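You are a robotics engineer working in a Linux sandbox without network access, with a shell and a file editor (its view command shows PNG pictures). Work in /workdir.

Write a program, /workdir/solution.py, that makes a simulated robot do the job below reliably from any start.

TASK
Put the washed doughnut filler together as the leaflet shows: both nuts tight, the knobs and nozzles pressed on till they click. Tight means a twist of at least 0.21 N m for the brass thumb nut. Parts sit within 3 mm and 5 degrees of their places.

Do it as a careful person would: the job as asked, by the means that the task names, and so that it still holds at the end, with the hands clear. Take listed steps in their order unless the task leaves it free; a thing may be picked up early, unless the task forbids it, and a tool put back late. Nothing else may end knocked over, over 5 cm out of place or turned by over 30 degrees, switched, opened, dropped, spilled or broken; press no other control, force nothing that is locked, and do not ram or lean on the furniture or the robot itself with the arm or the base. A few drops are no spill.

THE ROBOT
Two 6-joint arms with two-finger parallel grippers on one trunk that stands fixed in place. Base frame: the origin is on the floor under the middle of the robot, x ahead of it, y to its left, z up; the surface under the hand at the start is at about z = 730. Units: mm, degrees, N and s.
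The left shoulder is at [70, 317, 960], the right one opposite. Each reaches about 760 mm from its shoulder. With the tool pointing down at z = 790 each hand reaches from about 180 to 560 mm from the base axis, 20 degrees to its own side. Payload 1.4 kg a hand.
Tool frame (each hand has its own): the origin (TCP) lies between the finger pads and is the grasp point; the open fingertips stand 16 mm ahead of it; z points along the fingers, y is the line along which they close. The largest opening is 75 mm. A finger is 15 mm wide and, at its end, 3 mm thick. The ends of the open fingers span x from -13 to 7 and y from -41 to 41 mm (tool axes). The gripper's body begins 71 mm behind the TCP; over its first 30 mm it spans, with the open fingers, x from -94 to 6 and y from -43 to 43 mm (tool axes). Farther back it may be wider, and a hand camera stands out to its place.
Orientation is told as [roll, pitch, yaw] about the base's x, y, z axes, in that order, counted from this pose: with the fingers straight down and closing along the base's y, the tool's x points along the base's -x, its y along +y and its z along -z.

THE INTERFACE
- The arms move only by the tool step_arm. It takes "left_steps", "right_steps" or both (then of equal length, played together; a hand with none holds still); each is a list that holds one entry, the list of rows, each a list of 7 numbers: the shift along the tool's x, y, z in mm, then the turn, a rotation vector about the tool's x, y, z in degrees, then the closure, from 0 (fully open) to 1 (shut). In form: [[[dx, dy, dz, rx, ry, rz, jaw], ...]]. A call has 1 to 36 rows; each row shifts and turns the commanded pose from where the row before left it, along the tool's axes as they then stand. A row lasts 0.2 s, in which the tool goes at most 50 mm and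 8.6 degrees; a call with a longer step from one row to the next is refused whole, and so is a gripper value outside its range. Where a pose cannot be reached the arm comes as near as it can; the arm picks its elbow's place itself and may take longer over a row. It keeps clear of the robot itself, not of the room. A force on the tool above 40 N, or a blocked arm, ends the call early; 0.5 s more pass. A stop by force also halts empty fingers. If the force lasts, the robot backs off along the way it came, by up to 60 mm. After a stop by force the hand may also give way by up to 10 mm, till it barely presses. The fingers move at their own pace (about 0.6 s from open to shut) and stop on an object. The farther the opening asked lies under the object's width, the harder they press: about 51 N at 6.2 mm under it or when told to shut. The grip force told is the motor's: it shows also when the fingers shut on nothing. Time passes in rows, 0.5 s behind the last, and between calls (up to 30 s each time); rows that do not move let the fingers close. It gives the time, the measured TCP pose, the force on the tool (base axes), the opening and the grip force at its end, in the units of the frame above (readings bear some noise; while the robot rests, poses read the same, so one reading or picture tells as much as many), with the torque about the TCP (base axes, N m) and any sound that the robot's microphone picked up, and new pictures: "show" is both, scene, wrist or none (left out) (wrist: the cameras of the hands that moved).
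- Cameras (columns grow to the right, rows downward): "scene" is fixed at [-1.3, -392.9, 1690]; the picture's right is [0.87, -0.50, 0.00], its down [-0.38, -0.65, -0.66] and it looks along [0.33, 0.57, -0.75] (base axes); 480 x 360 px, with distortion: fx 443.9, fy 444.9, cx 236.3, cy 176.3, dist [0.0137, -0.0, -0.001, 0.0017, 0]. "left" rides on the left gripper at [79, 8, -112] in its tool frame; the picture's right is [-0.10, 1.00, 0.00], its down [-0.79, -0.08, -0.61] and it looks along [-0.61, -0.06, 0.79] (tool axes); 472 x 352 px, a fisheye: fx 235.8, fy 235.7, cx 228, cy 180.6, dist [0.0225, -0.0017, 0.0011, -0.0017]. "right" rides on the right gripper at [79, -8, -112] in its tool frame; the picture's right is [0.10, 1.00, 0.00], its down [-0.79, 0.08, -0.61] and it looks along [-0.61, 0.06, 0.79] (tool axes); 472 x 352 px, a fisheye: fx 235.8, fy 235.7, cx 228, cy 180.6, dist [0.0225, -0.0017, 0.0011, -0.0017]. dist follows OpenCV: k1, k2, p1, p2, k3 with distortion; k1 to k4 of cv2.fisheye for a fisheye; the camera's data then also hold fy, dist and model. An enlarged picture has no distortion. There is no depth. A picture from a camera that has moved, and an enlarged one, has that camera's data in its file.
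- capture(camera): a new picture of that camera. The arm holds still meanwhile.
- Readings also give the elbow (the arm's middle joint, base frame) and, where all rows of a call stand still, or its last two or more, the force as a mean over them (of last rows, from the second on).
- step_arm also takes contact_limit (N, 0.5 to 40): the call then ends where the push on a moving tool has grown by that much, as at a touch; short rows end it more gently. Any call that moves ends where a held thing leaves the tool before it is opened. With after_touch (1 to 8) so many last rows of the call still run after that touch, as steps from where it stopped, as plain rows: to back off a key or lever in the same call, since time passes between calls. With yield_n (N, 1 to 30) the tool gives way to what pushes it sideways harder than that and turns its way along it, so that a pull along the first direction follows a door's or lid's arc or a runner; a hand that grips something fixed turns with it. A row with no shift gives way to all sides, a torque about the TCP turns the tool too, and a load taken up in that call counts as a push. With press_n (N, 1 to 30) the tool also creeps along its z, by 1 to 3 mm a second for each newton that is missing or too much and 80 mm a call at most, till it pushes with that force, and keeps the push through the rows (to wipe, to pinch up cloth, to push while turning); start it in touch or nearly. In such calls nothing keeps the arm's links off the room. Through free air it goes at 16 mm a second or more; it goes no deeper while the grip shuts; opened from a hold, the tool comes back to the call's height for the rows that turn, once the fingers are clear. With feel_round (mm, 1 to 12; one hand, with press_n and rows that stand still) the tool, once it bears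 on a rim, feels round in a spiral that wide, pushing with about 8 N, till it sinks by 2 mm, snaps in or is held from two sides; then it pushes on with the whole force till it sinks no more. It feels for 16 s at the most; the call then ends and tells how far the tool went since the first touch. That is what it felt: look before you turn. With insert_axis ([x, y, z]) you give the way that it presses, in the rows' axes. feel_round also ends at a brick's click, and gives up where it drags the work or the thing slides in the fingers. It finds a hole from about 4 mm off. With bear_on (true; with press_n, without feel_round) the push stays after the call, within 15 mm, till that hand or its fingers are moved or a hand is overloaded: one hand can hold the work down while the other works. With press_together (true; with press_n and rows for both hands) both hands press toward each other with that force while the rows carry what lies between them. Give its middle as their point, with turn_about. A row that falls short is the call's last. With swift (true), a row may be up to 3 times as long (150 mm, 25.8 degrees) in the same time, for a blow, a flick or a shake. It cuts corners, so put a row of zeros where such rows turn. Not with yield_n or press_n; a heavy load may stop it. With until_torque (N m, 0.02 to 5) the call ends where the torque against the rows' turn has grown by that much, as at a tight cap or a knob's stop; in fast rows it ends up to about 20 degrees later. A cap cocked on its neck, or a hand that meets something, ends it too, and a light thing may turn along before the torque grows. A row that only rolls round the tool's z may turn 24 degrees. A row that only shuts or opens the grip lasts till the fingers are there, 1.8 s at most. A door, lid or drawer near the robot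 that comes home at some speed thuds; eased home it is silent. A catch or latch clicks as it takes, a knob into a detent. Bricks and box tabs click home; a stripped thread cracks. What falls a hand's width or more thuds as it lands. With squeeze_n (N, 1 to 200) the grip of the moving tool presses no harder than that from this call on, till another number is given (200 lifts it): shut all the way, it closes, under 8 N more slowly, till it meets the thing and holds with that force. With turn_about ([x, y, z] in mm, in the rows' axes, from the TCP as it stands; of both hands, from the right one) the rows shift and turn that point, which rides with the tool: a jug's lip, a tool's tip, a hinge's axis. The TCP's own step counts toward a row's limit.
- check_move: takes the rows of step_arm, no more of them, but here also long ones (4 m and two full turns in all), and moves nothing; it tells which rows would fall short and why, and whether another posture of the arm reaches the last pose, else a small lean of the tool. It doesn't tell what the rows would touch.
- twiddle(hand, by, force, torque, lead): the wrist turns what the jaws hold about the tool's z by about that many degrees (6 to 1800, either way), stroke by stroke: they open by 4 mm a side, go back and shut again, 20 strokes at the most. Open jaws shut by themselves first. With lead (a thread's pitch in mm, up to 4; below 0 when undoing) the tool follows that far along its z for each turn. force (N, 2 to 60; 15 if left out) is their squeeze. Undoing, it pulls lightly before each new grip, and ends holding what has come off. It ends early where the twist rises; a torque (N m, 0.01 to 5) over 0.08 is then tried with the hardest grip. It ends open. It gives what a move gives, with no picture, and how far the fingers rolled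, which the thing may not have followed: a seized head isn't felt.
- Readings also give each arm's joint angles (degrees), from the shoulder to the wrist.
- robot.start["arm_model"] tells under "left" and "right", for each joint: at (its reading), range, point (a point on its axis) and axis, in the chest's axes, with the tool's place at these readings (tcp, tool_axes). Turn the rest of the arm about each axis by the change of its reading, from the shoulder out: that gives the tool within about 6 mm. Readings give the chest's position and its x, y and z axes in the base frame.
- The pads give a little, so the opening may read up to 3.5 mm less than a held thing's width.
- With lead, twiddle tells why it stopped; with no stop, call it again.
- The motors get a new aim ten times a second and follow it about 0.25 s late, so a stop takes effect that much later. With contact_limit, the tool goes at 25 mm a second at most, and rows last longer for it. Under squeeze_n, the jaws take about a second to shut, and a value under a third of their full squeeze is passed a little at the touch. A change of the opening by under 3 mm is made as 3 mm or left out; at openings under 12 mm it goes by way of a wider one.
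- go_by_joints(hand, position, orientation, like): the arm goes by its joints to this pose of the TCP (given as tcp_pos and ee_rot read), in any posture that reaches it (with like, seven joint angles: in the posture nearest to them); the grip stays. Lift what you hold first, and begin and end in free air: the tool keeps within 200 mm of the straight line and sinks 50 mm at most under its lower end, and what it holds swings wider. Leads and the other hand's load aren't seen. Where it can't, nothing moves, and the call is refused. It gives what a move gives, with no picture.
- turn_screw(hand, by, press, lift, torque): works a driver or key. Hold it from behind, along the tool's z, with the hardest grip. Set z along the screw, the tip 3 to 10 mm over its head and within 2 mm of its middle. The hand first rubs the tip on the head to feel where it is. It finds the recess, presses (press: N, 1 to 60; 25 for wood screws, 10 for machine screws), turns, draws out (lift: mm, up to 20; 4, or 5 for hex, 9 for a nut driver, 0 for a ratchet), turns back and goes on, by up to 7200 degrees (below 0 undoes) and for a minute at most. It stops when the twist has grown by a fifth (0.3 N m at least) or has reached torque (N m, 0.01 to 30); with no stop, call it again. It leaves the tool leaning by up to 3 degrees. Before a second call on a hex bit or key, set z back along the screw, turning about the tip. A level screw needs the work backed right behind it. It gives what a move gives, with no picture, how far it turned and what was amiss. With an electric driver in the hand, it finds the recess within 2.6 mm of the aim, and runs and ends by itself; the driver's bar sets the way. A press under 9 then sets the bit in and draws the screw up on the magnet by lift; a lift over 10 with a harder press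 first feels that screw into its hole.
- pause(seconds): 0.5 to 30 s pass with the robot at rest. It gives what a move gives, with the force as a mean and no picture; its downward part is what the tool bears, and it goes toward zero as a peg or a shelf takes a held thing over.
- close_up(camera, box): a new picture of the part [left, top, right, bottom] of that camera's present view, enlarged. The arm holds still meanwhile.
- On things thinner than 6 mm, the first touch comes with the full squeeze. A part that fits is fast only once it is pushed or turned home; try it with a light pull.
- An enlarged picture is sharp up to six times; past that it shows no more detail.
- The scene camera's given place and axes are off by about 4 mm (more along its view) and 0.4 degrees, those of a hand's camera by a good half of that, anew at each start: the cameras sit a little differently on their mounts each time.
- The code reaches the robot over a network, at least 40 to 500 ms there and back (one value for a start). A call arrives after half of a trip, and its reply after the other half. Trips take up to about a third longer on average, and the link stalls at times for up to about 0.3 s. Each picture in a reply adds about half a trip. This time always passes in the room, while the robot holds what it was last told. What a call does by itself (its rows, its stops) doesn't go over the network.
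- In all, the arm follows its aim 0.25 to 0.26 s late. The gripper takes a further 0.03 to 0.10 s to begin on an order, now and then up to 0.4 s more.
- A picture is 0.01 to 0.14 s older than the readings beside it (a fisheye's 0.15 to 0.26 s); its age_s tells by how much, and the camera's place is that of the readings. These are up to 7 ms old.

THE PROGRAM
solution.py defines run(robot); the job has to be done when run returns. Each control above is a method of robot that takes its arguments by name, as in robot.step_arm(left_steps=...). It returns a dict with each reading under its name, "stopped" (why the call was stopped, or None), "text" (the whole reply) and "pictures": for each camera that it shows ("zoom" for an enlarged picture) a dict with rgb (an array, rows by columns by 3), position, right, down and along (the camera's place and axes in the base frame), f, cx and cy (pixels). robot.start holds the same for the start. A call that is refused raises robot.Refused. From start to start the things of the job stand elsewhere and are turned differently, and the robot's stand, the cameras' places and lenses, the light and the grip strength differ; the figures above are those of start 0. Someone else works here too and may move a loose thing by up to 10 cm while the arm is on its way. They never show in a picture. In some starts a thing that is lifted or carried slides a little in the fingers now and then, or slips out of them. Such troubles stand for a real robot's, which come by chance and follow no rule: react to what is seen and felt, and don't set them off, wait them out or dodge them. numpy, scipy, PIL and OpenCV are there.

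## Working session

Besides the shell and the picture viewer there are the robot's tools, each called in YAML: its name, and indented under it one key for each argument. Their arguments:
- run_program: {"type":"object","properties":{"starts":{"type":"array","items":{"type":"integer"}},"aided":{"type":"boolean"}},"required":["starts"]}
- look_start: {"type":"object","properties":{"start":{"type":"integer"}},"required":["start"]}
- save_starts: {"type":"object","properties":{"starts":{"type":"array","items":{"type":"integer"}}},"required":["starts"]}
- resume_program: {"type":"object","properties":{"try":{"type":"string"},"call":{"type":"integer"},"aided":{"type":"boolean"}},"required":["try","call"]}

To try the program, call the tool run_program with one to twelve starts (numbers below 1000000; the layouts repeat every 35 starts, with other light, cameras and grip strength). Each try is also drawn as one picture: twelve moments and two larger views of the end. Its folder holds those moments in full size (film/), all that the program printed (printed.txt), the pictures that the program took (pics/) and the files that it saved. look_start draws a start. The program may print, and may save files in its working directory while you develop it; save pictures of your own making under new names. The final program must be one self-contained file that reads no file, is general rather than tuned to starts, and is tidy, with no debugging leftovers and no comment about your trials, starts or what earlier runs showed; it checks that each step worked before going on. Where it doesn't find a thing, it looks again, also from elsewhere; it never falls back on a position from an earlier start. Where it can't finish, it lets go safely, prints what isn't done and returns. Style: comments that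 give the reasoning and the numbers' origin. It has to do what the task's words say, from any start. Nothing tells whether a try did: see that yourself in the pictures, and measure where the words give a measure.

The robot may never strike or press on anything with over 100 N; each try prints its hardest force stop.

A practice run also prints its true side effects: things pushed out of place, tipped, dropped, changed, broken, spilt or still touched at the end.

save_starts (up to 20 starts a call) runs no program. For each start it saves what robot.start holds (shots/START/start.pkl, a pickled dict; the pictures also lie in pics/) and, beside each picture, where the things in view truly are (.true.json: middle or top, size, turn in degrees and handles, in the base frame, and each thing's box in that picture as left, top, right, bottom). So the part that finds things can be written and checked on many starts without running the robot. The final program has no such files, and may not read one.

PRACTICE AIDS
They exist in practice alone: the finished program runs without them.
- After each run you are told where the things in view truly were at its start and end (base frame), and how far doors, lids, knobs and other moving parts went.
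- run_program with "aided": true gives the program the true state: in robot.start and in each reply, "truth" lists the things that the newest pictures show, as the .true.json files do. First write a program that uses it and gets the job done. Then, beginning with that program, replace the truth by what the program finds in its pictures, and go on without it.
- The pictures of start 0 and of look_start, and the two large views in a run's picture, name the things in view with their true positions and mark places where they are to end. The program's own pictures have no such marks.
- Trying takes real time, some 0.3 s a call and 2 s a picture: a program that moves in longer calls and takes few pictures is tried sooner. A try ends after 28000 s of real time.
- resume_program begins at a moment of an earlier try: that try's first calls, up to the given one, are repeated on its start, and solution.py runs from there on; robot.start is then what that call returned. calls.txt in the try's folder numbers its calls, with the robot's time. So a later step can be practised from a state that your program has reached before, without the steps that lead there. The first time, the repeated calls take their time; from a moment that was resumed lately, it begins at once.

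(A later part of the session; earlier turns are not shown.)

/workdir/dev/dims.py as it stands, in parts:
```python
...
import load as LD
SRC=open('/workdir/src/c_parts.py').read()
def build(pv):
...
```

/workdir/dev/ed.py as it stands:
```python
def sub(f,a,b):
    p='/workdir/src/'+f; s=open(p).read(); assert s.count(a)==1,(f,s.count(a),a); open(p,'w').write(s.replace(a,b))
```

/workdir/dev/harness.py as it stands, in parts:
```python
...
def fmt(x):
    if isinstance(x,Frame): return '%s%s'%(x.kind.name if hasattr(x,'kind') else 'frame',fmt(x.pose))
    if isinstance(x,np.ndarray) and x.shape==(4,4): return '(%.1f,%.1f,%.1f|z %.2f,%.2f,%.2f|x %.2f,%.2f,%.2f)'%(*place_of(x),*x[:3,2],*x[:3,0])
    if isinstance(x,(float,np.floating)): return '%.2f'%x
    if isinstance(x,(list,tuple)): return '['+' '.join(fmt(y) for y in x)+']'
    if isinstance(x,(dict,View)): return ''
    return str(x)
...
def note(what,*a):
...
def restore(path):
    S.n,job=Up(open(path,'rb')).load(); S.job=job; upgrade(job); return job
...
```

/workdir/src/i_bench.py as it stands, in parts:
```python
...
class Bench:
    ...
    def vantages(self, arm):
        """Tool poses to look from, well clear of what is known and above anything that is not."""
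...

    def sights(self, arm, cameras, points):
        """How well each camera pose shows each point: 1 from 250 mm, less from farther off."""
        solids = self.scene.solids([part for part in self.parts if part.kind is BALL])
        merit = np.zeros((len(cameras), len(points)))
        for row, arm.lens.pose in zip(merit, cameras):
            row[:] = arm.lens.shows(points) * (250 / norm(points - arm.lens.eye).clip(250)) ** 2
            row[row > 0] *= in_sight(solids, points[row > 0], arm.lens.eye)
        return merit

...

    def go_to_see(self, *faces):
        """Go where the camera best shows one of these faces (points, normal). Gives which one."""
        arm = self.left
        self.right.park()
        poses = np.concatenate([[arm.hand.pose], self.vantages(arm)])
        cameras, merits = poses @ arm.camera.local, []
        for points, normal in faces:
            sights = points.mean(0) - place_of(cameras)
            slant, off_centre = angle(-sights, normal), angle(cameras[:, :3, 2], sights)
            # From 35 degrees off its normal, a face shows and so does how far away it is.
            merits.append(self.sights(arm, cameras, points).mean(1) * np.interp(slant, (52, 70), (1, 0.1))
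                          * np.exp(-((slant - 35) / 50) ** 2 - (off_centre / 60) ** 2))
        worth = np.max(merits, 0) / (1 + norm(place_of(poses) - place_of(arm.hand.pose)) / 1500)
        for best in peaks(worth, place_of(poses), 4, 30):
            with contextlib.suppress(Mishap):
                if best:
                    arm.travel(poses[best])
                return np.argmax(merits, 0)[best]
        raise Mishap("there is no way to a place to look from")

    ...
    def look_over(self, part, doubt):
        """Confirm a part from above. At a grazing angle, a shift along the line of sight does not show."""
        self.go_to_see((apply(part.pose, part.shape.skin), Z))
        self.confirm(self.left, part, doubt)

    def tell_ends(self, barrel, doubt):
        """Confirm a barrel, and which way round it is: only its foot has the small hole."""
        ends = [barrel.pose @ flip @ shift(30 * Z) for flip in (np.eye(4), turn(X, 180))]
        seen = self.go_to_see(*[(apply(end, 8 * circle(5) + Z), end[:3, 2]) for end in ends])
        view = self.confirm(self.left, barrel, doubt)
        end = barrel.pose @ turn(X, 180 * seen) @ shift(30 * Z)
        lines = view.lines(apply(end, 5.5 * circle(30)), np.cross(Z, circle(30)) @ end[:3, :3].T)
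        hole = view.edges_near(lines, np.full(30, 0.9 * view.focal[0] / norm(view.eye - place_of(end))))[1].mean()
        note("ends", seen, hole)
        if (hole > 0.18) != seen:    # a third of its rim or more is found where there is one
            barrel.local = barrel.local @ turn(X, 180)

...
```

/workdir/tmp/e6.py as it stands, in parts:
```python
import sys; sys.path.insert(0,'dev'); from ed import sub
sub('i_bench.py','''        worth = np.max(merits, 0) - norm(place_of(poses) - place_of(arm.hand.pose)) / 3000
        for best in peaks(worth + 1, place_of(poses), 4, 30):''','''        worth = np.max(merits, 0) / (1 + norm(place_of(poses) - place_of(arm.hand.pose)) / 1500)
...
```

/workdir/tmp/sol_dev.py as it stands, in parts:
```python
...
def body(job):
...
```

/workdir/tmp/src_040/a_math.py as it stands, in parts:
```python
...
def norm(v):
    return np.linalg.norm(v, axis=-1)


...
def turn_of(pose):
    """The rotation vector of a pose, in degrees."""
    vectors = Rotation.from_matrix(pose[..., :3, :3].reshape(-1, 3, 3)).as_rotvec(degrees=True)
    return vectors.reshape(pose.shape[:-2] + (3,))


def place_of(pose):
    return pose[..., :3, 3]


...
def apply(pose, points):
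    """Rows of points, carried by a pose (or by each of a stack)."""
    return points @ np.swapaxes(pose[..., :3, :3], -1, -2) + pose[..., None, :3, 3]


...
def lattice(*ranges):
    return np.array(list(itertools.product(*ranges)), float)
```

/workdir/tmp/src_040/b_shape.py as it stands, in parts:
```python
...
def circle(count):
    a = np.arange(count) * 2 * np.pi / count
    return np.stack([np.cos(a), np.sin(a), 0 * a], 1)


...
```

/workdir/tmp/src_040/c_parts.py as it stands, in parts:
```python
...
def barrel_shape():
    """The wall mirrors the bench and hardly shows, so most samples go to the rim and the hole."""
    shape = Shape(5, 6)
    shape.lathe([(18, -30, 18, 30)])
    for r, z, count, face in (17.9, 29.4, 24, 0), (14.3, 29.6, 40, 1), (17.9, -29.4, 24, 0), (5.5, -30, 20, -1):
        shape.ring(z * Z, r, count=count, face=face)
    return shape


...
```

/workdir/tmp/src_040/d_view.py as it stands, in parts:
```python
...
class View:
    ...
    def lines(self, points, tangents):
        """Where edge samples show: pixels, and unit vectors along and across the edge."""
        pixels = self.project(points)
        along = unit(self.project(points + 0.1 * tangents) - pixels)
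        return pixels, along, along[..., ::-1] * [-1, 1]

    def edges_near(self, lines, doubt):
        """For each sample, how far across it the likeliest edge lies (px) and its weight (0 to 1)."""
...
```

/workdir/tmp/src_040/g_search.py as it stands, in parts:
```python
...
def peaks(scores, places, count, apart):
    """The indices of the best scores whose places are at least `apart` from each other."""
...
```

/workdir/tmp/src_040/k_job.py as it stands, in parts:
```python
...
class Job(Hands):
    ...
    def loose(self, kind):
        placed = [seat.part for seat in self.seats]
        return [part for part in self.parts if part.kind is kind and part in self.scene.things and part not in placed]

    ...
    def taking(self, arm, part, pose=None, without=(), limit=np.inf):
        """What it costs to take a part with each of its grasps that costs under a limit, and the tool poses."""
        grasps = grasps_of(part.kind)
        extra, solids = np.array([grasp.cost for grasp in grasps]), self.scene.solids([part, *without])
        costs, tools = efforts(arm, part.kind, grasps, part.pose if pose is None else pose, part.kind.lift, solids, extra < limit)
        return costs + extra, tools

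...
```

```bash
cd /workdir; kill -- -$(cat /tmp/bash_jobs.1000/1123b257a9ad/pid); python - <<'E'
import sys; sys.path.insert(0,'dev')
from ed import sub
sub('i_bench.py','''        lines = view.lines(apply(end, 5.5 * circle(30)), np.cross(Z, circle(30)) @ end[:3, :3].T)
        hole = view.edges_near(lines, np.full(30, 0.9 * view.focal[0] / norm(view.eye - place_of(end))))[1].mean()
        note("ends", seen, hole)
        if (hole > 0.18) != seen:    # a third of its rim or more is found where there is one
''','''        tangents, slack = np.cross(Z, circle(30)) @ end[:3, :3].T, 0.7 * view.focal[0] / norm(view.eye - place_of(end))
        hole = max(view.edges_near(view.lines(apply(end, 6.9 * circle(30) + off), tangents), np.full(30, slack))[1].mean()
                   for off in lattice((-1.5, 0, 1.5), (-1.5, 0, 1.5), [0]))
        note("ends", seen, hole)
        if (hole > 0.3) != seen:    # most of its rim is found where there is one, and a tenth where there is none
''')
sub('c_parts.py','(5.5, -30, 20, -1)','(6.9, -30, 20, -1)')
E
cat dev/dry.py; (python dev/dry.py '040_start4[0-4]*' > tmp/dry1.txt 2>&1 &) ; python dev/dry.py '040_start[1578]*' > tmp/dry2.txt 2>&1; cat tmp/dry1.txt tmp/dry2.txt
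```

```text
"""Dry run of the geometry (plans and travels) from a checkpoint. dry.py RUNGLOB [ck] [-v]"""
import sys; sys.path.insert(0,'/workdir/dev')
import harness as H
from harness import *
V='-v' in sys.argv; OUT=[]; GEN=[]
def teleport(arm,j):
    arm.joints=arm.aims=np.array(j)
    for link,m in zip(arm.links,LINKS@turn(AXES,arm.joints)): link.motion=m
def follow(self,corners,pace,**o): teleport(self,corners[-1])
def grip(self,opening,squeeze=200): self.jaw=1-opening/75; self.opening=opening
Arm.follow=follow; Arm.grip=grip; Arm.steer=lambda *a,**k:None; Arm.settle=lambda s,t,*a:s.glide(t)
def pick(self,arm,part,grasp,tool,doubt):
    arm.grip(grasp.opening); arm.travel(tool@shift(-BACK_OFF*Z)); arm.glide(tool); arm.grip(grasp.width)
    arm.load,part.grasp=part,grasp; self.scene.reset(part,arm.hand,inverse(grasp.pose),IN_HAND)
def down(self,arm,seat): arm.glide(self.aim(arm,self.above(seat,seat.short)))
def again(self,parts,holes=()):
    for p in parts:
        if p.parent: self.scene.things.append(p); self.left.travel(self.vantages(self.left)[0])
Job.pick=pick; Job.look_close=lambda *a:1; Job.confirm=Job.look=Job.enter=Job.click=lambda *a,**k:None; Job.slide=down; Job.push=lambda s,a,seat,*x:down(s,a,seat); Job.find_again=again
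def nt(what,*a):
    if what=='plan': OUT.append('%.0f%s%s'%(a[2],'r' if a[0]=='right' else '','>' if a[1] else ''))
    if what=='room': OUT.append('[room %s]'%' '.join('%d%s'%(n,p.kind.name) for n,p in a[0]))
    if what=='push': OUT.append('[push %d]'%a[1])
    if what=='travel': GEN.append(a)
    if V and what!='inhand': print('   ',what,*[fmt(x) for x in a])
H.note=nt
def dry(job):
    sc=job.scene; last=None; arm=job.left
    for seat in job.seats:
        if seat.part: continue
        OUT.append(' '+(seat.kind.name[:3]+':' if seat.kind is not last else '')); last=seat.kind
        try:
            if not job.loose(seat.kind): raise Mishap('none')
            part=job.transfer(job.loose(seat.kind),seat,0)
            if seat.kind is NOZZLE:
                inward=-job.mouth(seat)[:3,2]; costs,tools=efforts(arm,NOZZLE,PRODS,part.pose,-12*inward,sc.solids([part]))
                if not np.isfinite(costs.min()): raise Mishap('prod')
                arm.grip(0); arm.travel(shift(-12*inward)@tools[costs.argmin()]@shift(-25*Z))
        except Mishap as m:
            OUT.append('!!'+str(m)[:30]); part=job.left.load or (job.loose(seat.kind) or [None])[0]
            if part: OUT.append(str(np.round(place_of(inverse(job.body.pose)@part.pose))))
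            job.left.load=job.right.load=None; teleport(job.left,joints_of(tool_at(job.left,25,260,1000,0),job.left.shoulder))
        if part: sc.set_down(part,job.above(seat,-7.8*(seat.kind is NUT)),SUNK); seat.part=part
    g=np.array(GEN); txt=''.join(OUT)+' | gen %.1f max %d len %.0f'%(g[:,0].mean(),g[:,0].max(),g[:,1].mean()); OUT.clear(); GEN.clear(); return txt
if __name__=='__main__':
    a=[x for x in sys.argv[1:] if x!='-v']
    for d in sorted(glob.glob('/workdir/runs/'+a[0])):
        p=d+'/ck_%s.pkl'%(a[1] if len(a)>1 else 'prepared')
        if os.path.exists(p):
            t=time.time(); job=restore(p); print(os.path.basename(d),'x%.0f'%job.body.pose[0,3],dry(job),'%.0fs'%(time.time()-t),flush=True)
040_start40 x415  bal:1 1 1 bar:0 1 1 pla:0 nut:0 2 pis:3 3 3 bar:3 kno:0 0 0 noz:2 6>!!there is no way to a place to [  24. -219.   21.] 6>!!there is no way to a place to [  24. -219.   21.] | gen 2.2 max 82 len 513 70s
040_start41 x425  bal:1 1 4 bar:0 0 1 pla:0 nut:0 [room ][push 55][push 55][push 30]2 pis:3 3 3 bar:7 kno:0 0 0 noz:2 2 2 | gen 0.3 max 3 len 556 43s
040_start42 x423  bal:1 1 2 bar:0 [room 1piston]3>!!there is no way to a place to [244. 227.  20.] [room ][push 30][push 30]1 pla:0 nut:1 [room ][push 80][push 80][push 30][room 1piston]3>!!there is no way to a place to [150.  81.   8.] pis:3 3 3 bar:4 kno:0 0 0 noz:2 4 5 | gen 0.3 max 2 len 565 41s
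040_start43 x352  bal:1 1 [room 1barrel]3>!!there is no way to a place to [-157.  114.    9.] bar:0 0 0 pla:0 nut:0 13r>!!there is no way to a place to [-115. -105.    8.] pis:3 3 3 bar:7 kno:0 0 0 noz:6 [room ]!!the nozzle lies where it canno[-126. -259.   20.] 9>!!there is no way to a place to [  10. -206.   20.] | gen 0.3 max 2 len 522 45s
040_start15 x414  bal:1 1 1 bar:0 0 5 pla:0 nut:4 6 pis:3 3 3 bar:4 kno:0 0 0 noz:2 6>!!there is no way to a place to [-101. -276.   20.] 2 | gen 0.1 max 3 len 531 57s
040_start19 x417  bal:1 1 1 bar:0 0 0 pla:0 nut:0 3 pis:3 3 3 bar:4 kno:0 0 0 noz:2 6>!!there is no way to a place to [   3. -222.   21.] 6>!!there is no way to a place to [   3. -222.   21.] | gen 0.2 max 4 len 523 50s
040_start53 x435  bal:1 1 [room 1piston]3>!!there is no way to a place to [183. 143.  10.] bar:0 0 0 pla:0 nut:0 3 pis:3 3 3 bar:6 kno:0 0 0 noz:2 2 4 | gen 0.3 max 3 len 486 21s
040_start73 x480  bal:1 1 [room ][push 30][push 30][room 1piston]4>!!there is no way to a place to [197. 289.  10.] bar:0 0 1 pla:0 nut:9>!!there is no way to a place to [-130.  420.   14.] 10r>!!there is no way to a place to [-130.   30.   14.] pis:3 4 4 bar:6 kno:0 0 0 noz:2 2 3 | gen 0.0 max 1 len 517 31s
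040_start74 x394  bal:1 1 2 bar:0 0 1 pla:0 nut:0 0 pis:3 3 3 bar:6 kno:0 0 0 noz:3 7>!!there is no way to a place to [  20. -199.   21.] 7>!!there is no way to a place to [  20. -199.   21.] | gen 0.2 max 2 len 512 28s
040_start80 x372  bal:1 1 1 bar:0 0 0 pla:0 nut:0 0 pis:3 3 3 bar:3 kno:0 0 0 noz:7 9>!!there is no way to a place to [-139. -233.   20.] 4 | gen 2.5 max 93 len 520 27s
```

```bash
cd /workdir; cat src/a_math.py; diff tmp/src_040/i_bench.py src/i_bench.py; diff tmp/src_040/f_arm.py src/f_arm.py
```

```text
import contextlib
import copy
import functools
import itertools

import cv2
import numpy as np
from scipy.spatial.transform import Rotation

# ---------------------------------------------------------------------------------------------
# Poses are 4 x 4 matrices, in mm; every helper also takes stacks of them.
# ---------------------------------------------------------------------------------------------
X, Y, Z = np.eye(3)


def norm(v):
    return np.linalg.norm(v, axis=-1)


def unit(v):
    v = np.asarray(v, float)
    return v / (norm(v)[..., None] + 1e-12)


def shift(v):
    v = np.asarray(v, float)
    pose = np.tile(np.eye(4), v.shape[:-1] + (1, 1))
    pose[..., :3, 3] = v
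    return pose


def turn(axis, degrees=1.0):
    """A turn about an axis through the origin; a rotation vector in degrees will do alone."""
    vector = np.asarray(axis, float) * np.asarray(degrees, float)[..., None]
    pose = shift(0 * vector)
    matrices = Rotation.from_rotvec(vector.reshape(-1, 3), degrees=True).as_matrix()
    pose[..., :3, :3] = matrices.reshape(vector.shape + (3,))
    return pose


def turn_of(pose):
    """The rotation vector of a pose, in degrees."""
    vectors = Rotation.from_matrix(pose[..., :3, :3].reshape(-1, 3, 3)).as_rotvec(degrees=True)
    return vectors.reshape(pose.shape[:-2] + (3,))


def place_of(pose):
    return pose[..., :3, 3]


def inverse(pose):
    return np.linalg.inv(pose)


def apply(pose, points):
    """Rows of points, carried by a pose (or by each of a stack)."""
    return points @ np.swapaxes(pose[..., :3, :3], -1, -2) + pose[..., None, :3, 3]


def nudge(pose, twist, about):
    """The pose after a shift twist[:3] and a turn twist[3:] about a point, in base axes."""
    return shift(about + twist[..., :3]) @ turn(twist[..., 3:]) @ shift(-about) @ pose


def twist_between(start, end, about):
    """The twist that nudges `start` into `end`."""
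    step = end @ inverse(start)
    return np.concatenate([apply(step, about[None])[..., 0, :] - about, turn_of(step)], -1)


def between(start, end, shares):
    """Poses on the straight way from one pose to another."""
    shares = np.asarray(shares, float)[..., None]
    about = place_of(start)
    return nudge(start, shares * twist_between(start, end, about), about)


def angle(a, b):
    return np.degrees(np.arccos(np.clip((unit(a) * unit(b)).sum(-1), -1, 1)))


def swing(a, b):
    """The least turn that takes direction a to direction b."""
    axis = np.cross(a, b)
    return turn(unit(axis + 1e-9 * np.cross(a, [0.6, 0.8, 0.1])), angle(a, b))


def lattice(*ranges):
    return np.array(list(itertools.product(*ranges)), float)


63,65c63,66
<         for azimuth, radius, tilt in ((25, 320, 0), (0, 320, 0), (-30, 320, 0), (-30, 380, 18), (-5, 380, 18),
<                                       (30, 380, 18), (15, 280, 0), (-15, 280, 0), (40, 340, 8), (-40, 340, 8)):
<             arm.travel(arm.chain(joints_of(tool_at(arm, azimuth, radius, 990, tilt), arm.shoulder))[-1])
---
>         self.right.park()
>         for azimuth, radius, tilt in ((25, 325, 3), (0, 325, 3), (-30, 325, 3), (-30, 380, 18), (-5, 380, 18),
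>                                       (30, 380, 18), (15, 285, 3), (-15, 285, 3), (40, 340, 8), (-40, 340, 8)):
>             arm.find_way(joints_of(tool_at(arm, azimuth, radius, 990, tilt), arm.shoulder))
146,147c147,148
<         worth = np.max(merits, 0) - norm(place_of(poses) - place_of(arm.hand.pose)) / 3000
<         for best in peaks(worth + 1, place_of(poses), 4, 30):
---
>         worth = np.max(merits, 0) / (1 + norm(place_of(poses) - place_of(arm.hand.pose)) / 1500)
>         for best in peaks(worth, place_of(poses), 4, 30):
179,180c180,182
<         lines = view.lines(apply(end, 5.5 * circle(30)), np.cross(Z, circle(30)) @ end[:3, :3].T)
<         hole = view.edges_near(lines, np.full(30, 0.9 * view.focal[0] / norm(view.eye - place_of(end))))[1].mean()
---
>         tangents, slack = np.cross(Z, circle(30)) @ end[:3, :3].T, 0.7 * view.focal[0] / norm(view.eye - place_of(end))
>         hole = max(view.edges_near(view.lines(apply(end, 6.9 * circle(30) + off), tangents), np.full(30, slack))[1].mean()
>                    for off in lattice((-1.5, 0, 1.5), (-1.5, 0, 1.5), [0]))
182c184
<         if (hole > 0.18) != seen:    # a third of its rim or more is found where there is one
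---
>         if (hole > 0.3) != seen:    # most of its rim is found where there is one, and a tenth where there is none
59c59,61
< FOREARM = np.array([(x, 0, 60.0) for x in (65, 125, 185, 245)])
---
> # Spheres that cover the forearm, and the motor that stands out ahead of the wrist.
> FOREARM = np.array([(x, 0, 60.0, 45) for x in (65, 125, 185, 245)])
> WRIST = np.array([(45, 0, -30, 26), (55, 0, -74, 34), *[(82, 20 * y, 20 * z - 74, 15) for y, z, _ in circle(6)]])
122a125
>         self.snags = np.zeros((0, 6))    # joint readings that the arm has failed to get to
171c174,176
<         return np.minimum(leeway(joints), np.minimum(corners.min(-1), wrist.min(-1)) - 4)
---
>         # A joint's stop goes by its true angle, the robot's own limit by its reading.
>         offsets = (turn_of(np.array([link.local for link in self.links])) * AXES).sum(1)
>         return np.min([leeway(joints), leeway(joints + offsets), corners.min(-1) - 4, wrist.min(-1) - 4], 0)
177c182,184
<         gaps = [gap(solids, apply(links[-1], hand), 57) - HAND[:, 3], gap(solids, apply(links[2], FOREARM), 65) - 45]
---
>         gaps = [gap(solids, apply(links[-1], hand), 57) - HAND[:, 3]]
>         gaps += [gap(solids, apply(link, spheres[:, :3]), 65) - spheres[:, 3]
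>                  for link, spheres in ((links[2], FOREARM), (links[3], WRIST))]
254a262
>         self.snags = np.vstack([self.snags, corners[-1]])    # till it has got there
263c271
<         self.bias = (self.bias + 0.2 * miss.clip(-1, 1)).clip(-1.5, 1.5)
---
>         self.bias, self.snags = (self.bias + 0.2 * miss.clip(-1, 1)).clip(-1.5, 1.5), self.snags[:-1]
284c292
<         joints = joints_of(tool_at(self, 25 * np.sign(self.shoulder[1]), 260, 1000, 0), self.shoulder)
---
>         joints = joints_of(tool_at(self, 25 * np.sign(self.shoulder[1]), 260, 1000, 4), self.shoulder)
```

```bash
cd /workdir; cat src/g_search.py; sed -n 60,149p src/b_shape.py
```

```text
# ---------------------------------------------------------------------------------------------
# Finding things: outlines are tried all over the bench, and the best few are fitted.
# ---------------------------------------------------------------------------------------------
def visible_outline(group, eye, most, others=()):
    """Up to `most` edge samples that a group of (shape, pose) shows to the eye, past other solids."""
    points, tangents = (np.concatenate(a) for a in zip(*[shape.outline(pose, eye) for shape, pose in group]))
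    seen = np.flatnonzero(in_sight([*others, *(s for shape, pose in group for s in shape.solids_at(pose))], points, eye))
    seen = seen[np.linspace(0, len(seen) - 1, min(most, len(seen))).astype(int)]
    return points[seen], tangents[seen]


def peaks(scores, places, count, apart):
    """The indices of the best scores whose places are at least `apart` from each other."""
    scores, found = scores.copy(), []
    while len(found) < count and len(scores) and scores.max() > 0:
        found.append(np.argmax(scores))
        scores[norm(places - places[found[-1]]) < apart] = 0
    return found


def find_fixture(scene, views, frames, xs, ys, share=0.37):
    """Look for the body, a tray (with what it holds) or the leaflet, within these ranges."""
    for view in views:
        view.pose = view.camera.pose
    places = lattice(np.arange(*xs, 6), np.arange(*ys, 6), [BENCH])
    places = places[np.any([view.shows(places) for view in views], 0)]
    if not len(places):
        return
    middle, yaws, votes = places.mean(0), np.arange(-24, 25, 4), []
    for yaw in yaws:
        frames[0].local = shift(middle) @ turn(Z, yaw)
        group = [(frame.shape, frame.pose) for frame in frames]
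        sums, counts = np.sum([view.votes(*visible_outline(group, view.eye, 160), places - middle, 3)
                               for view in views], 0)
        votes.append(sums / np.maximum(160, counts.max()))
    votes, before, results = np.array(votes), scene.save(), []
    for i in peaks(votes.max(0) - 0.15, places, 3, 12):
        pose = shift(places[i]) @ turn(Z, yaws[votes[:, i].argmax()])
        scene.reset(frames[0], None, pose, (30, 30, 0.2, 0.05, 0.05, 6))
        tally = scene.fit(scene.things + frames, views, 8, 4)
        matched, expected = sum(tally[frame] for frame in frames)
        note("fixture", frames[0].pose, votes[:, i].max(), matched, expected)
        # A true match finds about half of its edges, a false one under a third.
        if matched > share * expected and expected > 0.3 * sum(len(frame.shape.edges) for frame in frames):
            results.append((matched, scene.save()))
        scene.restore(before)
    if results:
        scene.restore(max(results, key=lambda result: result[0])[1])
        scene.things += frames
    for view in views:
        view.pose = view.camera.pose


def floor_at(solids, places):
    """The height of what a part would rest on at these places: the highest level top."""
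    floor = np.full(len(places), BENCH)
    for frame, half, is_round in solids:
        if not is_round and frame[2, 2] > 0.99 and half[2] < 100:
            over = (np.abs((places - place_of(frame)) @ frame[:3, :2]) < half[:2]).all(1)
            floor[over] = np.maximum(floor[over], frame[2, 3] + half[2])
    return floor


def attitudes_of(kind):
    """The ways a part may lie, as (turn, whether it leans on something)."""
    ways = []
    for rest in kind.rests:
        upright = kind.is_round and abs(rest[2, 2]) > 0.5
        ways += [(turn(Z, yaw) @ rest, False) for yaw in ([0] if upright else range(0, 360 if kind is NOZZLE else 180, 15))]
    if kind.is_round and kind is not BALL:
        ways += [(turn(Z, yaw) @ turn(Y, tilt), True)
                 for tilt, step in ((25, 45), (63, 24)) for yaw in range(0, 360, step)]
    return ways


def guesses(kind, views, solids, places):
    """For each place, the level and the leaning pose that the views support best, with scores."""
    floor = floor_at(solids, places)
    middles = np.column_stack([places[:, :2], floor + kind.size.min() / 2 + 0.3 * np.ptp(kind.size)])
    room = gap(solids, middles, 12)
    seen = np.array([(room > 0.3 * kind.size.min()) & view.shows(middles) & (norm(middles - view.eye) < 620)
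                     for view in views])
    for row, view in zip(seen, views):
        row[row] = in_sight(solids, middles[row], view.eye)
    tints, busy = (np.sum(seen * values, 0) / np.maximum(seen.sum(0), 1) for values in (
        [view.tint(middles, kind.colour) for view in views], [view.busy(middles) for view in views]))
    wanted = (tints > (0.15 if (kind.colour == GREY).all() else 0.35)) & (busy > 0.04)
    raised = [solid for solid in solids if solid[1].max() < 400]
    by_a_prop = np.abs(gap(raised, places + 8 * Z)) < 0.4 * kind.size.max()
    scores, poses = np.zeros((2, len(places))), shift([places, places])
    tiles = (places[:, :2] // 80) @ [1000, 1]
    for tile in np.unique(tiles[wanted]):
        cells = np.flatnonzero(wanted & (tiles == tile))
        middle = middles[cells].mean(0)
        merit = [row[cells].mean() / norm(view.eye - middle) ** 2 for row, view in zip(seen, views)]
        chosen = [i for i in np.argsort(merit)[-4:] if merit[i]]
        for attitude, leans in attitudes_of(kind):
            if leans and not by_a_prop[cells].any():
                continue
            spots = np.column_stack([places[cells, :2], floor[cells] + kind.height(attitude)])
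            if leans:   # its low end is then on the bench
                spots[:, 2] = BENCH + kind.height(attitude)
            total = np.zeros((2, len(cells)))
            for i in chosen:
                outline = visible_outline([(kind.shape, shift(middle) @ attitude)], views[i].eye, 40)
                total += views[i].votes(*outline, spots - middle, 2) * seen[i, cells]
            score, row = total[0] / (total[1] + 20) * (by_a_prop[cells] | (not leans)), int(leans)
            better = score > scores[row, cells]
            scores[row, cells[better]], poses[row, cells[better]] = score[better], shift(spots[better]) @ attitude
    return scores, poses


def likeness(scene, part, views):
    """How well the views bear out a part, from 0 to 1: by its edges, and by its colour.

    Print and patterns match any outline in part, so what matches as well beside it counts less.
    Any two straight edges match the sides of a round part, so its rims have to match as well.
    """
    others, skin = scene.solids([part]), apply(part.pose, part.shape.skin)
    matched, expected, tints = np.zeros(2), np.full(2, 8.0), [[0.0]]    # of all samples, and of the rims'
    for view in views:
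        mask = scene.samples(view, [part], others + part.shape.solids_at(part.pose))[0]
        if mask.any():
            pixels, along, across = view.lines(*(a[mask] for a in part.shape.outline(part.pose, view.eye)))
            doubt = np.hypot(1.1, 0.45 * view.focal[0] / norm(view.eye - place_of(part.pose)))
            here, *beside = (view.edges_near((pixels + 5 * doubt * way[:2], along, across),
                                             np.full(len(pixels), doubt))[1] for way in (0 * X, *circle(5)))
            fresh = view.fresh[view.cell(pixels)] * (np.flatnonzero(mask) < [[np.inf], [len(part.shape.edges) or np.inf]])
            matched, expected = matched + fresh @ (here - 0.8 * np.mean(beside, 0)), expected + fresh.sum(1)
        tints.append(view.tint(skin[view.shows(skin) & in_sight(others, skin, view.eye)], part.kind.colour))
    return min(matched / expected * [1, 1.6]) * min(1, 0.2 + 1.5 * np.concatenate(tints).mean())


PLAIN = 0.17   # seen from close by, a part has a likeness of 0.25 or more, and an empty place under 0.1


def can_rest(part, solids):
    """Whether a part is outside all solids and, if it is not level, has something to lean on."""
    hull = apply(part.pose, part.shape.hull)
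    gaps, tilt = gap(solids, hull), angle(part.pose[:3, 2], Z)
    leans = part.kind is not BALL and abs((tilt + 45) % 90 - 45) > 13
    return -5 < gaps.min() < 6 and (not leans or gaps[hull[:, 2] > hull[:, 2].min() + 7].min() < 6)


# Doubts about a part: in its holder, somehow in a hole, askew in one, lying level, or leaning.
SEATED, SUNK, ASKEW = (0.7, 0.7, 0.3, 0.5, 0.5, 0.5), (1.5, 1.5, 3, 3, 3, 2), (3, 3, 3, 6, 6, 6)
LEVEL, LEANING = (3, 3, 1, 1, 1, 8), (4, 4, 4, 10, 10, 10)


def nearest(views, solids, point):
    """The five views that show a point best."""
    return sorted((view for view in views if view.shows(point)),
                  key=lambda view: norm(view.eye - point) + 300 * (not in_sight(solids, point, view.eye)))[:5]


def settle(scene, part, pose, doubt, views, widest=3):
    """Fit a part from a guess at how it lies. Gives its likeness."""
    solids = scene.solids([part])
    views = nearest(views, solids, place_of(pose))
    scene.set_down(part, pose, doubt)
    scene.fit([part], views, 6, widest)
    return likeness(scene, part, views) * (doubt in (SUNK, ASKEW) or can_rest(part, solids))


def likely_starts(scene, part, views, shifts, turns, count):
    """Of the poses in its parent that these shifts and turns give a part, those that the views support best."""
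    turned, others = nudge(part.local, np.hstack([0 * turns, turns]), place_of(part.local)), scene.solids([part])
    votes = np.zeros((len(turns), len(shifts)))
    for view in views:
        for row, local in zip(votes, turned):
            outline = visible_outline([(part.shape, part.base @ local)], view.eye, 120, others)
            row += view.votes(*outline, shifts @ part.base[:3, :3].T, 3 if view.fisheye is None else 2)[0]
    return [shift(shifts[i]) @ turned[votes[:, i].argmax()] for i in peaks(votes.max(0), shifts, count, 2)]


def refit(scene, part, doubt, views, shifts, turns=np.zeros((1, 3))):
    """Fit a part from where it is expected and from the likeliest other poses. Gives its likeness."""
    before, expected, results = scene.save(), part.local, []
    for local in [expected, *likely_starts(scene, part, views[-1:], shifts, turns, 4)]:
        scene.reset(part, part.parent, local, doubt)
        samples = scene.fit([part], views, 6, 5)[part][1]
        # The farther from the expected pose, the better it has to match, the more so with few samples.
        moved = norm(twist_between(expected, part.local, place_of(expected)) * [1, 1, 1, 0.4, 0.4, 0.4])
        results.append((likeness(scene, part, views), moved * (0.006 + 0.5 / (samples + 10)), scene.save()))
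        scene.restore(before)
    score, _, state = max(results, key=lambda result: result[0] - result[1])
    scene.restore(state)
    for view in views:
        view.pose = view.camera.pose
    note("refit", part, [r[0] for r in results], views[-1])
    return score


def find_near(scene, part, views, pose, doubt, chance):
    """How a part may lie that is only roughly at this pose, as (likeness, pose, doubt)."""
    scene.set_down(part, pose, doubt)
    # Turns that move the part's ends by some 14 mm, many of them about one axis alone.
    turns = chance.normal(0, min(25, 1600 / part.kind.size.max()), (120, 3)) * (chance.random((120, 3)) < 0.6)
    shifts = lattice(*[range(-27, 28, 3) if doubt is ASKEW else range(-12, 13, 2)] * 2, (-10, -5, 0, 5))
    starts = likely_starts(scene, part, nearest(views, scene.solids([part]), place_of(pose))[:4], shifts, turns, 3)
    return [(0.85 * settle(scene, part, part.base @ local, doubt, views), part.pose, doubt) for local in starts]


def find_part(scene, part, views, places, tries):
    """Where such a part may lie, as (likeness, pose, doubt)."""
    scores, poses = guesses(part.kind, views, scene.solids([part]), places)
    apart, found = 0.7 * part.kind.size.min(), []
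    for i in peaks(scores.max(0) - 0.1, places, tries, apart):
        near = np.flatnonzero(norm(places - places[i]) < apart)
        for row, doubt, credit in (0, LEVEL, 1), (1, LEANING, 0.85):   # a free fit flatters
            j = near[scores[row, near].argmax()]
            if scores[row, j] > 0.6 * scores[:, i].max():
                for pose in [poses[row, j], poses[row, j] @ turn(X, 180)][:len(part.kind.rests)]:
                    found.append((credit * settle(scene, part, pose, doubt, views), part.pose, doubt))
    return found


            level = r0 + (r1 - r0) / (z1 - z0) * (local[..., 2] - z0)
            graze = np.arccos(np.clip(level / (norm(local[..., :2]) + 1e-6), -1, 1))
            shares = np.linspace(0.1, 0.9, max(2, int((z1 - z0) / self.side_step)))[:, None]
            for side in (-1, 1):
                a = np.arctan2(local[..., 1], local[..., 0]) + side * graze
                out = np.stack([np.cos(a), np.sin(a), 0 * a], -1)
                along = (r1 - r0) * out + (z1 - z0) * Z
                points.append(apply(frame, r0 * out + z0 * Z + shares * along))
                tangents.append(np.broadcast_to(unit(along) @ frame[:3, :3].T, points[-1].shape))
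        if self.radius:
            sight, share = unit(eye), self.radius / norm(eye)[..., None]
            across = unit(np.cross(sight, [0.01, 1, 0]))
            around = circle(24)
            out = around[:, :1] * across + around[:, 1:2] * np.cross(sight, across)
            points.append(self.radius * (share * sight + np.sqrt(np.abs(1 - share ** 2)) * out))
            tangents.append(np.cross(sight, out))
        return (apply(pose, np.concatenate(points, -2)),
                np.concatenate(tangents, -2) @ np.swapaxes(pose[..., :3, :3], -1, -2))

    @property
    def skin(self):
        """Points well inside the shape, at which a picture should have its colour."""
        spots = np.vstack([0.55 * np.eye(3), -0.55 * np.eye(3)])
        return np.concatenate([apply(frame, spots * half) for frame, half, _ in self.solids])

    def hull(self):
        """Points all over the surface, some 12 mm apart."""
        points = []
        for frame, half, is_round in self.solids:
            xs, ys, zs = (np.linspace(-h, h, 2 + int(h / 7)) for h in half)
            section = half[0] * circle(8) if is_round else lattice(xs, ys, [0])
            points += [apply(frame, section + z * Z) for z in zs]
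        return np.concatenate(points)

    def solids_at(self, pose):
        return [(pose @ frame, half, is_round) for frame, half, is_round in self.solids]


def circle(count):
    a = np.arange(count) * 2 * np.pi / count
    return np.stack([np.cos(a), np.sin(a), 0 * a], 1)


def gap(solids, points, reach=30.0):
    """Each point's distance from the nearest solid: below 0 inside, `reach` at the most."""
    flat = points.reshape(-1, 3)
    x, y, z = np.ascontiguousarray(flat.T, np.float32)
    spans = [(c.min() - reach, c.max() + reach) for c in (x, y, z)]
    result = np.full(len(flat), float(reach))
    for frame, half, is_round in solids:
        middle, size = place_of(frame), np.abs(frame[:3, :3]) @ half
        if any(m + s < low or m - s > high for m, s, (low, high) in zip(middle, size, spans)):
            continue
        low, high = np.float32(middle - size - reach), np.float32(middle + size + reach)
        near = np.flatnonzero((z < high[2]) & (z > low[2]) & (x < high[0]) & (x > low[0])
                              & (y < high[1]) & (y > low[1]))
        local = np.abs((flat[near] - middle) @ frame[:3, :3])
        over = local - half
        if is_round:
            over = np.stack([norm(local[:, :2]) - half[0], over[:, 2]], 1)
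        result[near] = np.minimum(result[near], norm(np.maximum(over, 0)) + np.minimum(over.max(1), 0))
    return result.reshape(points.shape[:-1])


def in_sight(solids, points, eye, skin=0.7):
    """Which points the eye sees. Solids lose a thin skin, so that their own edges show."""
    flat = points.reshape(-1, 3)
    seen = np.ones(len(flat), bool)
    rays = unit(flat - eye)
    for frame, half, is_round in solids:
        to_middle = place_of(frame) - eye
        near = np.flatnonzero(seen & (rays @ to_middle > np.sqrt(max(0, to_middle @ to_middle - half @ half)))
                              if to_middle @ to_middle > half @ half else seen)
        if not len(near):
            continue
        start = -to_middle @ frame[:3, :3]
        way = (flat[near] - eye) @ frame[:3, :3] + 1e-9
        inner = np.maximum(half - skin, 0.1)
        a, b = (-inner - start) / way, (inner - start) / way
        enter, leave = np.minimum(a, b).max(1), np.maximum(a, b).min(1)
        if is_round:
            square = (way[:, :2] ** 2).sum(1)
            middle = -(way[:, :2] @ start[:2]) / square
            root = np.sqrt(np.maximum(middle ** 2 - (start[:2] @ start[:2] - inner[0] ** 2) / square, 0))
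            enter, leave = np.maximum(enter, middle - root), np.minimum(leave, middle + root)
        seen[near] = ~((enter < leave) & (enter < 1) & (leave > 0))
    return seen.reshape(points.shape[:-1])
```

```bash
cd /workdir; cat > tmp/t26.py <<'E'
import sys; sys.path.insert(0,'/workdir/dev')
from dry import *
job=restore('/workdir/runs/040_start19/ck_prepared.pkl'); arm=job.left
part=job.loose(NOZZLE)[0]
print(part.pose, part.shape.skin)
poses=job.vantages(arm); print(len(poses))
cams=poses@arm.camera.local
pts=apply(part.pose,part.shape.skin)
m=job.sights(arm,cams,pts); print(m.mean(1).max())
m=job.sights(arm,cams,pts+30*Z); print(m.mean(1).max())
E
python tmp/t26.py
```

```text
[[  0.01  -0.01  -1.   289.49]
 [ -0.     1.    -0.01   5.93]
 [  1.     0.     0.01 750.79]
 [  0.     0.     0.     1.  ]] [[  6.05   0.   -24.  ]
 [  0.     6.05 -24.  ]
 [  0.     0.   -17.95]
 [ -6.05   0.   -24.  ]
 [  0.    -6.05 -24.  ]
 [  0.     0.   -30.05]
 [  4.1    0.    -9.1 ]
 [  0.     4.1   -9.1 ]
 [  0.     0.    -6.96]
 [ -4.1    0.    -9.1 ]
 [  0.    -4.1   -9.1 ]
 [  0.     0.   -11.24]
 [  2.15   0.    10.9 ]
 [  0.     2.15  10.9 ]
 [  0.     0.    19.76]
 [ -2.15   0.    10.9 ]
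 [  0.    -2.15  10.9 ]
 [  0.     0.     2.04]
 [  1.81   0.    31.  ]
 [  0.     1.81  31.  ]
 [  0.     0.    33.2 ]
 [ -1.81   0.    31.  ]
 [  0.    -1.81  31.  ]
 [  0.     0.    28.8 ]]
945
0.0
1.0
```

```bash
cd /workdir; python - <<'E'
import sys; sys.path.insert(0,'dev')
from ed import sub
sub('i_bench.py','''    def sights(self, arm, cameras, points):
        """How well each camera pose shows each point: 1 from 250 mm, less from farther off."""
        solids = self.scene.solids([part for part in self.parts if part.kind is BALL])
''','''    def sights(self, arm, cameras, points, within=None):
        """How well each camera pose shows each point (within a part): 1 from 250 mm, less from farther off."""
        solids = self.scene.solids([part for part in self.parts if part.kind is BALL or part is within])
''')
sub('i_bench.py','def go_to_see(self, *faces):','def go_to_see(self, *faces, within=None):')
sub('i_bench.py','merits.append(self.sights(arm, cameras, points).mean(1)','merits.append(self.sights(arm, cameras, points, within).mean(1)')
sub('i_bench.py','self.go_to_see((apply(part.pose, part.shape.skin), Z))','self.go_to_see((apply(part.pose, part.shape.skin), Z), within=part)')
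sub('i_bench.py','for best in peaks(worth, place_of(poses), 4, 30):','for best in peaks(worth + 1e-6, place_of(poses), 4, 30):')
E
(python dev/dry.py '040_start4[0-8]*' > tmp/dry1.txt 2>&1 &) ; python dev/dry.py '040_start[1578]*' > tmp/dry2.txt 2>&1; sleep 60; cat tmp/dry1.txt tmp/dry2.txt
```

```text
040_start40 x415  bal:1 1 1 bar:0 1 1 pla:0 nut:0 2 pis:3 3 3 bar:3 kno:0 0 0 noz:2 6>2 6>2 | gen 1.9 max 82 len 497 35s
040_start41 x425  bal:1 1 4 bar:0 0 1 pla:0 nut:0 [room ][push 55][push 55][push 30]2 pis:3 3 3 bar:7 kno:0 0 0 noz:2 2 2 | gen 0.3 max 3 len 556 30s
040_start42 x423  bal:1 1 2 bar:0 [room 1piston]3>5 [room ][push 30][push 30]1 pla:0 nut:1 [room ][push 80][push 80][push 30][room 1piston]3>2 pis:3 3 3 bar:4 kno:0 0 0 noz:2 4 5 | gen 0.4 max 4 len 578 41s
040_start43 x352  bal:1 1 [room 1barrel]3>2 bar:0 0 0 pla:0 nut:0 13r>0 pis:3 3 3 bar:7 kno:0 0 0 noz:6 [room ]!!the nozzle lies where it canno[-126. -259.   20.] 9>5 | gen 0.2 max 2 len 492 50s
040_start44 x417  bal:1 5 [room 1piston]3>2 bar:0 0 1 pla:0 nut:0 2 pis:3 3 3 bar:4 kno:0 0 0 noz:2 2 2 | gen 0.1 max 1 len 491 22s
040_start48 x417  bal:1 2 4 bar:0 1 1 pla:0 nut:0 1 pis:3 3 3 bar:3 kno:0 0 0 noz:9>3 9>3 10>3 | gen 0.4 max 7 len 563 43s
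040_start15 x414  bal:1 1 1 bar:0 0 5 pla:0 nut:4 6 pis:3 3 3 bar:4 kno:0 0 0 noz:2 6>2 6>2 | gen 0.1 max 3 len 517 33s
040_start19 x417  bal:1 1 1 bar:0 0 0 pla:0 nut:0 3 pis:3 3 3 bar:4 kno:0 0 0 noz:2 6>2 6>2 | gen 0.2 max 4 len 503 32s
040_start53 x435  bal:1 1 [room 1piston]3>2 bar:0 0 0 pla:0 nut:0 3 pis:3 3 3 bar:6 kno:0 0 0 noz:2 2 4 | gen 0.3 max 3 len 496 21s
040_start73 x480  bal:1 1 [room ][push 30][push 30][room 1piston]4>5 bar:0 0 1 pla:0 nut:9>2 10r>2 pis:3 4 4 bar:6 kno:0 0 0 noz:2 2 3 | gen 0.1 max 1 len 502 33s
040_start74 x394  bal:1 1 2 bar:0 0 1 pla:0 nut:0 0 pis:3 3 3 bar:6 kno:0 0 0 noz:3 7>4 7>4 | gen 0.2 max 2 len 493 34s
040_start80 x372  bal:1 1 1 bar:0 0 0 pla:0 nut:0 0 pis:3 3 3 bar:3 kno:0 0 0 noz:7 9>5 8>4 | gen 2.3 max 93 len 497 34s
```

```bash
cd /workdir; cat > tmp/t27.py <<'E'
import sys; sys.path.insert(0,'/workdir/dev')
from dry import *
job=restore('/workdir/runs/040_start43/ck_prepared.pkl'); arm=job.left
print(fmt(job.body.pose), fmt(job.flat_tray.pose))
for a in job.left,job.right: print((turn_of(np.array([link.local for link in a.links])) * AXES).sum(1))
for part in job.loose(NOZZLE):
    print(fmt(part.pose))
    for a in job.left,job.right:
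        c,t=job.taking(a,part); o=np.argsort(c)[:3]
        print('  ',a.side,np.isfinite(c).sum(),[(round(c[i],1),fmt(t[i])) for i in o])
E
python tmp/t27.py; ls runs/040_start43; grep -h -i nozzle runs/040_start43/printed.txt | head; ls shots | head -50
```

```text
(351.9,223.7,730.0|z 0.00,0.00,1.00|x 1.00,-0.00,-0.00) (318.2,-110.6,730.0|z -0.00,-0.00,1.00|x 1.00,-0.02,0.00)
[ 0.38  0.76  0.64  4.7  -0.58  0.34]
[0. 0. 0. 0. 0. 0.]
(225.8,-35.1,750.5|z -1.00,0.01,0.00|x 0.00,-0.00,1.00)
   left 32 [(np.float64(0.9), '(248.3,-35.4,761.9|z -0.13,0.00,-0.99|x -0.99,0.01,0.13)'), (np.float64(1.0), '(248.8,-35.4,761.9|z -0.18,0.00,-0.98|x -0.98,0.01,0.18)'), (np.float64(1.1), '(247.8,-35.4,761.9|z -0.09,0.00,-1.00|x -1.00,0.01,0.09)')]
   right 44 [(np.float64(1.0), '(248.3,-35.4,761.9|z -0.13,0.00,-0.99|x -0.99,0.01,0.13)'), (np.float64(1.0), '(248.8,-35.4,761.9|z -0.18,0.00,-0.98|x -0.98,0.01,0.18)'), (np.float64(1.2), '(247.8,-35.4,761.9|z -0.09,0.00,-1.00|x -1.00,0.01,0.09)')]
(226.6,20.1,750.5|z -1.00,0.01,0.00|x 0.00,-0.00,1.00)
   left 31 [(np.float64(0.9), '(249.2,19.8,761.9|z -0.13,0.00,-0.99|x -0.99,0.01,0.13)'), (np.float64(1.0), '(248.6,19.8,761.9|z -0.09,0.00,-1.00|x -1.00,0.01,0.09)'), (np.float64(1.0), '(249.7,19.8,761.9|z -0.18,0.00,-0.98|x -0.98,0.01,0.18)')]
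   right 43 [(np.float64(1.0), '(249.2,19.8,761.9|z -0.13,0.00,-0.99|x -0.99,0.01,0.13)'), (np.float64(1.0), '(249.7,19.8,761.9|z -0.18,0.00,-0.98|x -0.98,0.01,0.18)'), (np.float64(1.1), '(248.6,19.8,761.9|z -0.09,0.00,-1.00|x -1.00,0.01,0.09)')]
(361.6,18.0,750.6|z -1.00,0.01,0.00|x 0.00,-0.00,1.00)
   left 150 [(np.float64(0.8), '(381.6,17.8,762.0|z 0.09,-0.00,-1.00|x -1.00,0.01,-0.09)'), (np.float64(0.8), '(382.1,17.8,762.1|z 0.04,-0.00,-1.00|x -1.00,0.01,-0.04)'), (np.float64(0.8), '(381.1,17.8,761.9|z 0.13,-0.00,-0.99|x -0.99,0.01,-0.13)')]
   right 134 [(np.float64(0.8), '(381.6,17.8,762.0|z 0.09,-0.00,-1.00|x -1.00,0.01,-0.09)'), (np.float64(0.8), '(382.1,17.8,762.1|z 0.04,-0.00,-1.00|x -1.00,0.01,-0.04)'), (np.float64(0.8), '(381.1,17.8,761.9|z 0.13,-0.00,-0.99|x -0.99,0.01,-0.13)')]
calls.txt
ck_prepared.json
ck_prepared.pkl
ck_s00.json
ck_s00.pkl
ck_s01.json
ck_s01.pkl
ck_s02.json
ck_s02.pkl
ck_s03.json
ck_s03.pkl
ck_s04.json
ck_s04.pkl
ck_s05.json
ck_s05.pkl
ck_s06.json
ck_s06.pkl
ck_s07.json
ck_s07.pkl
dev.log
film
film.png
log.pkl
ov
pics
printed.txt
solution.py
0
1
10
11
12
13
14
15
16
17
18
19
2
3
35
36
37
38
39
4
40
41
42
43
44
45
46
47
48
49
5
50
51
52
53
54
6
7
8
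9
```

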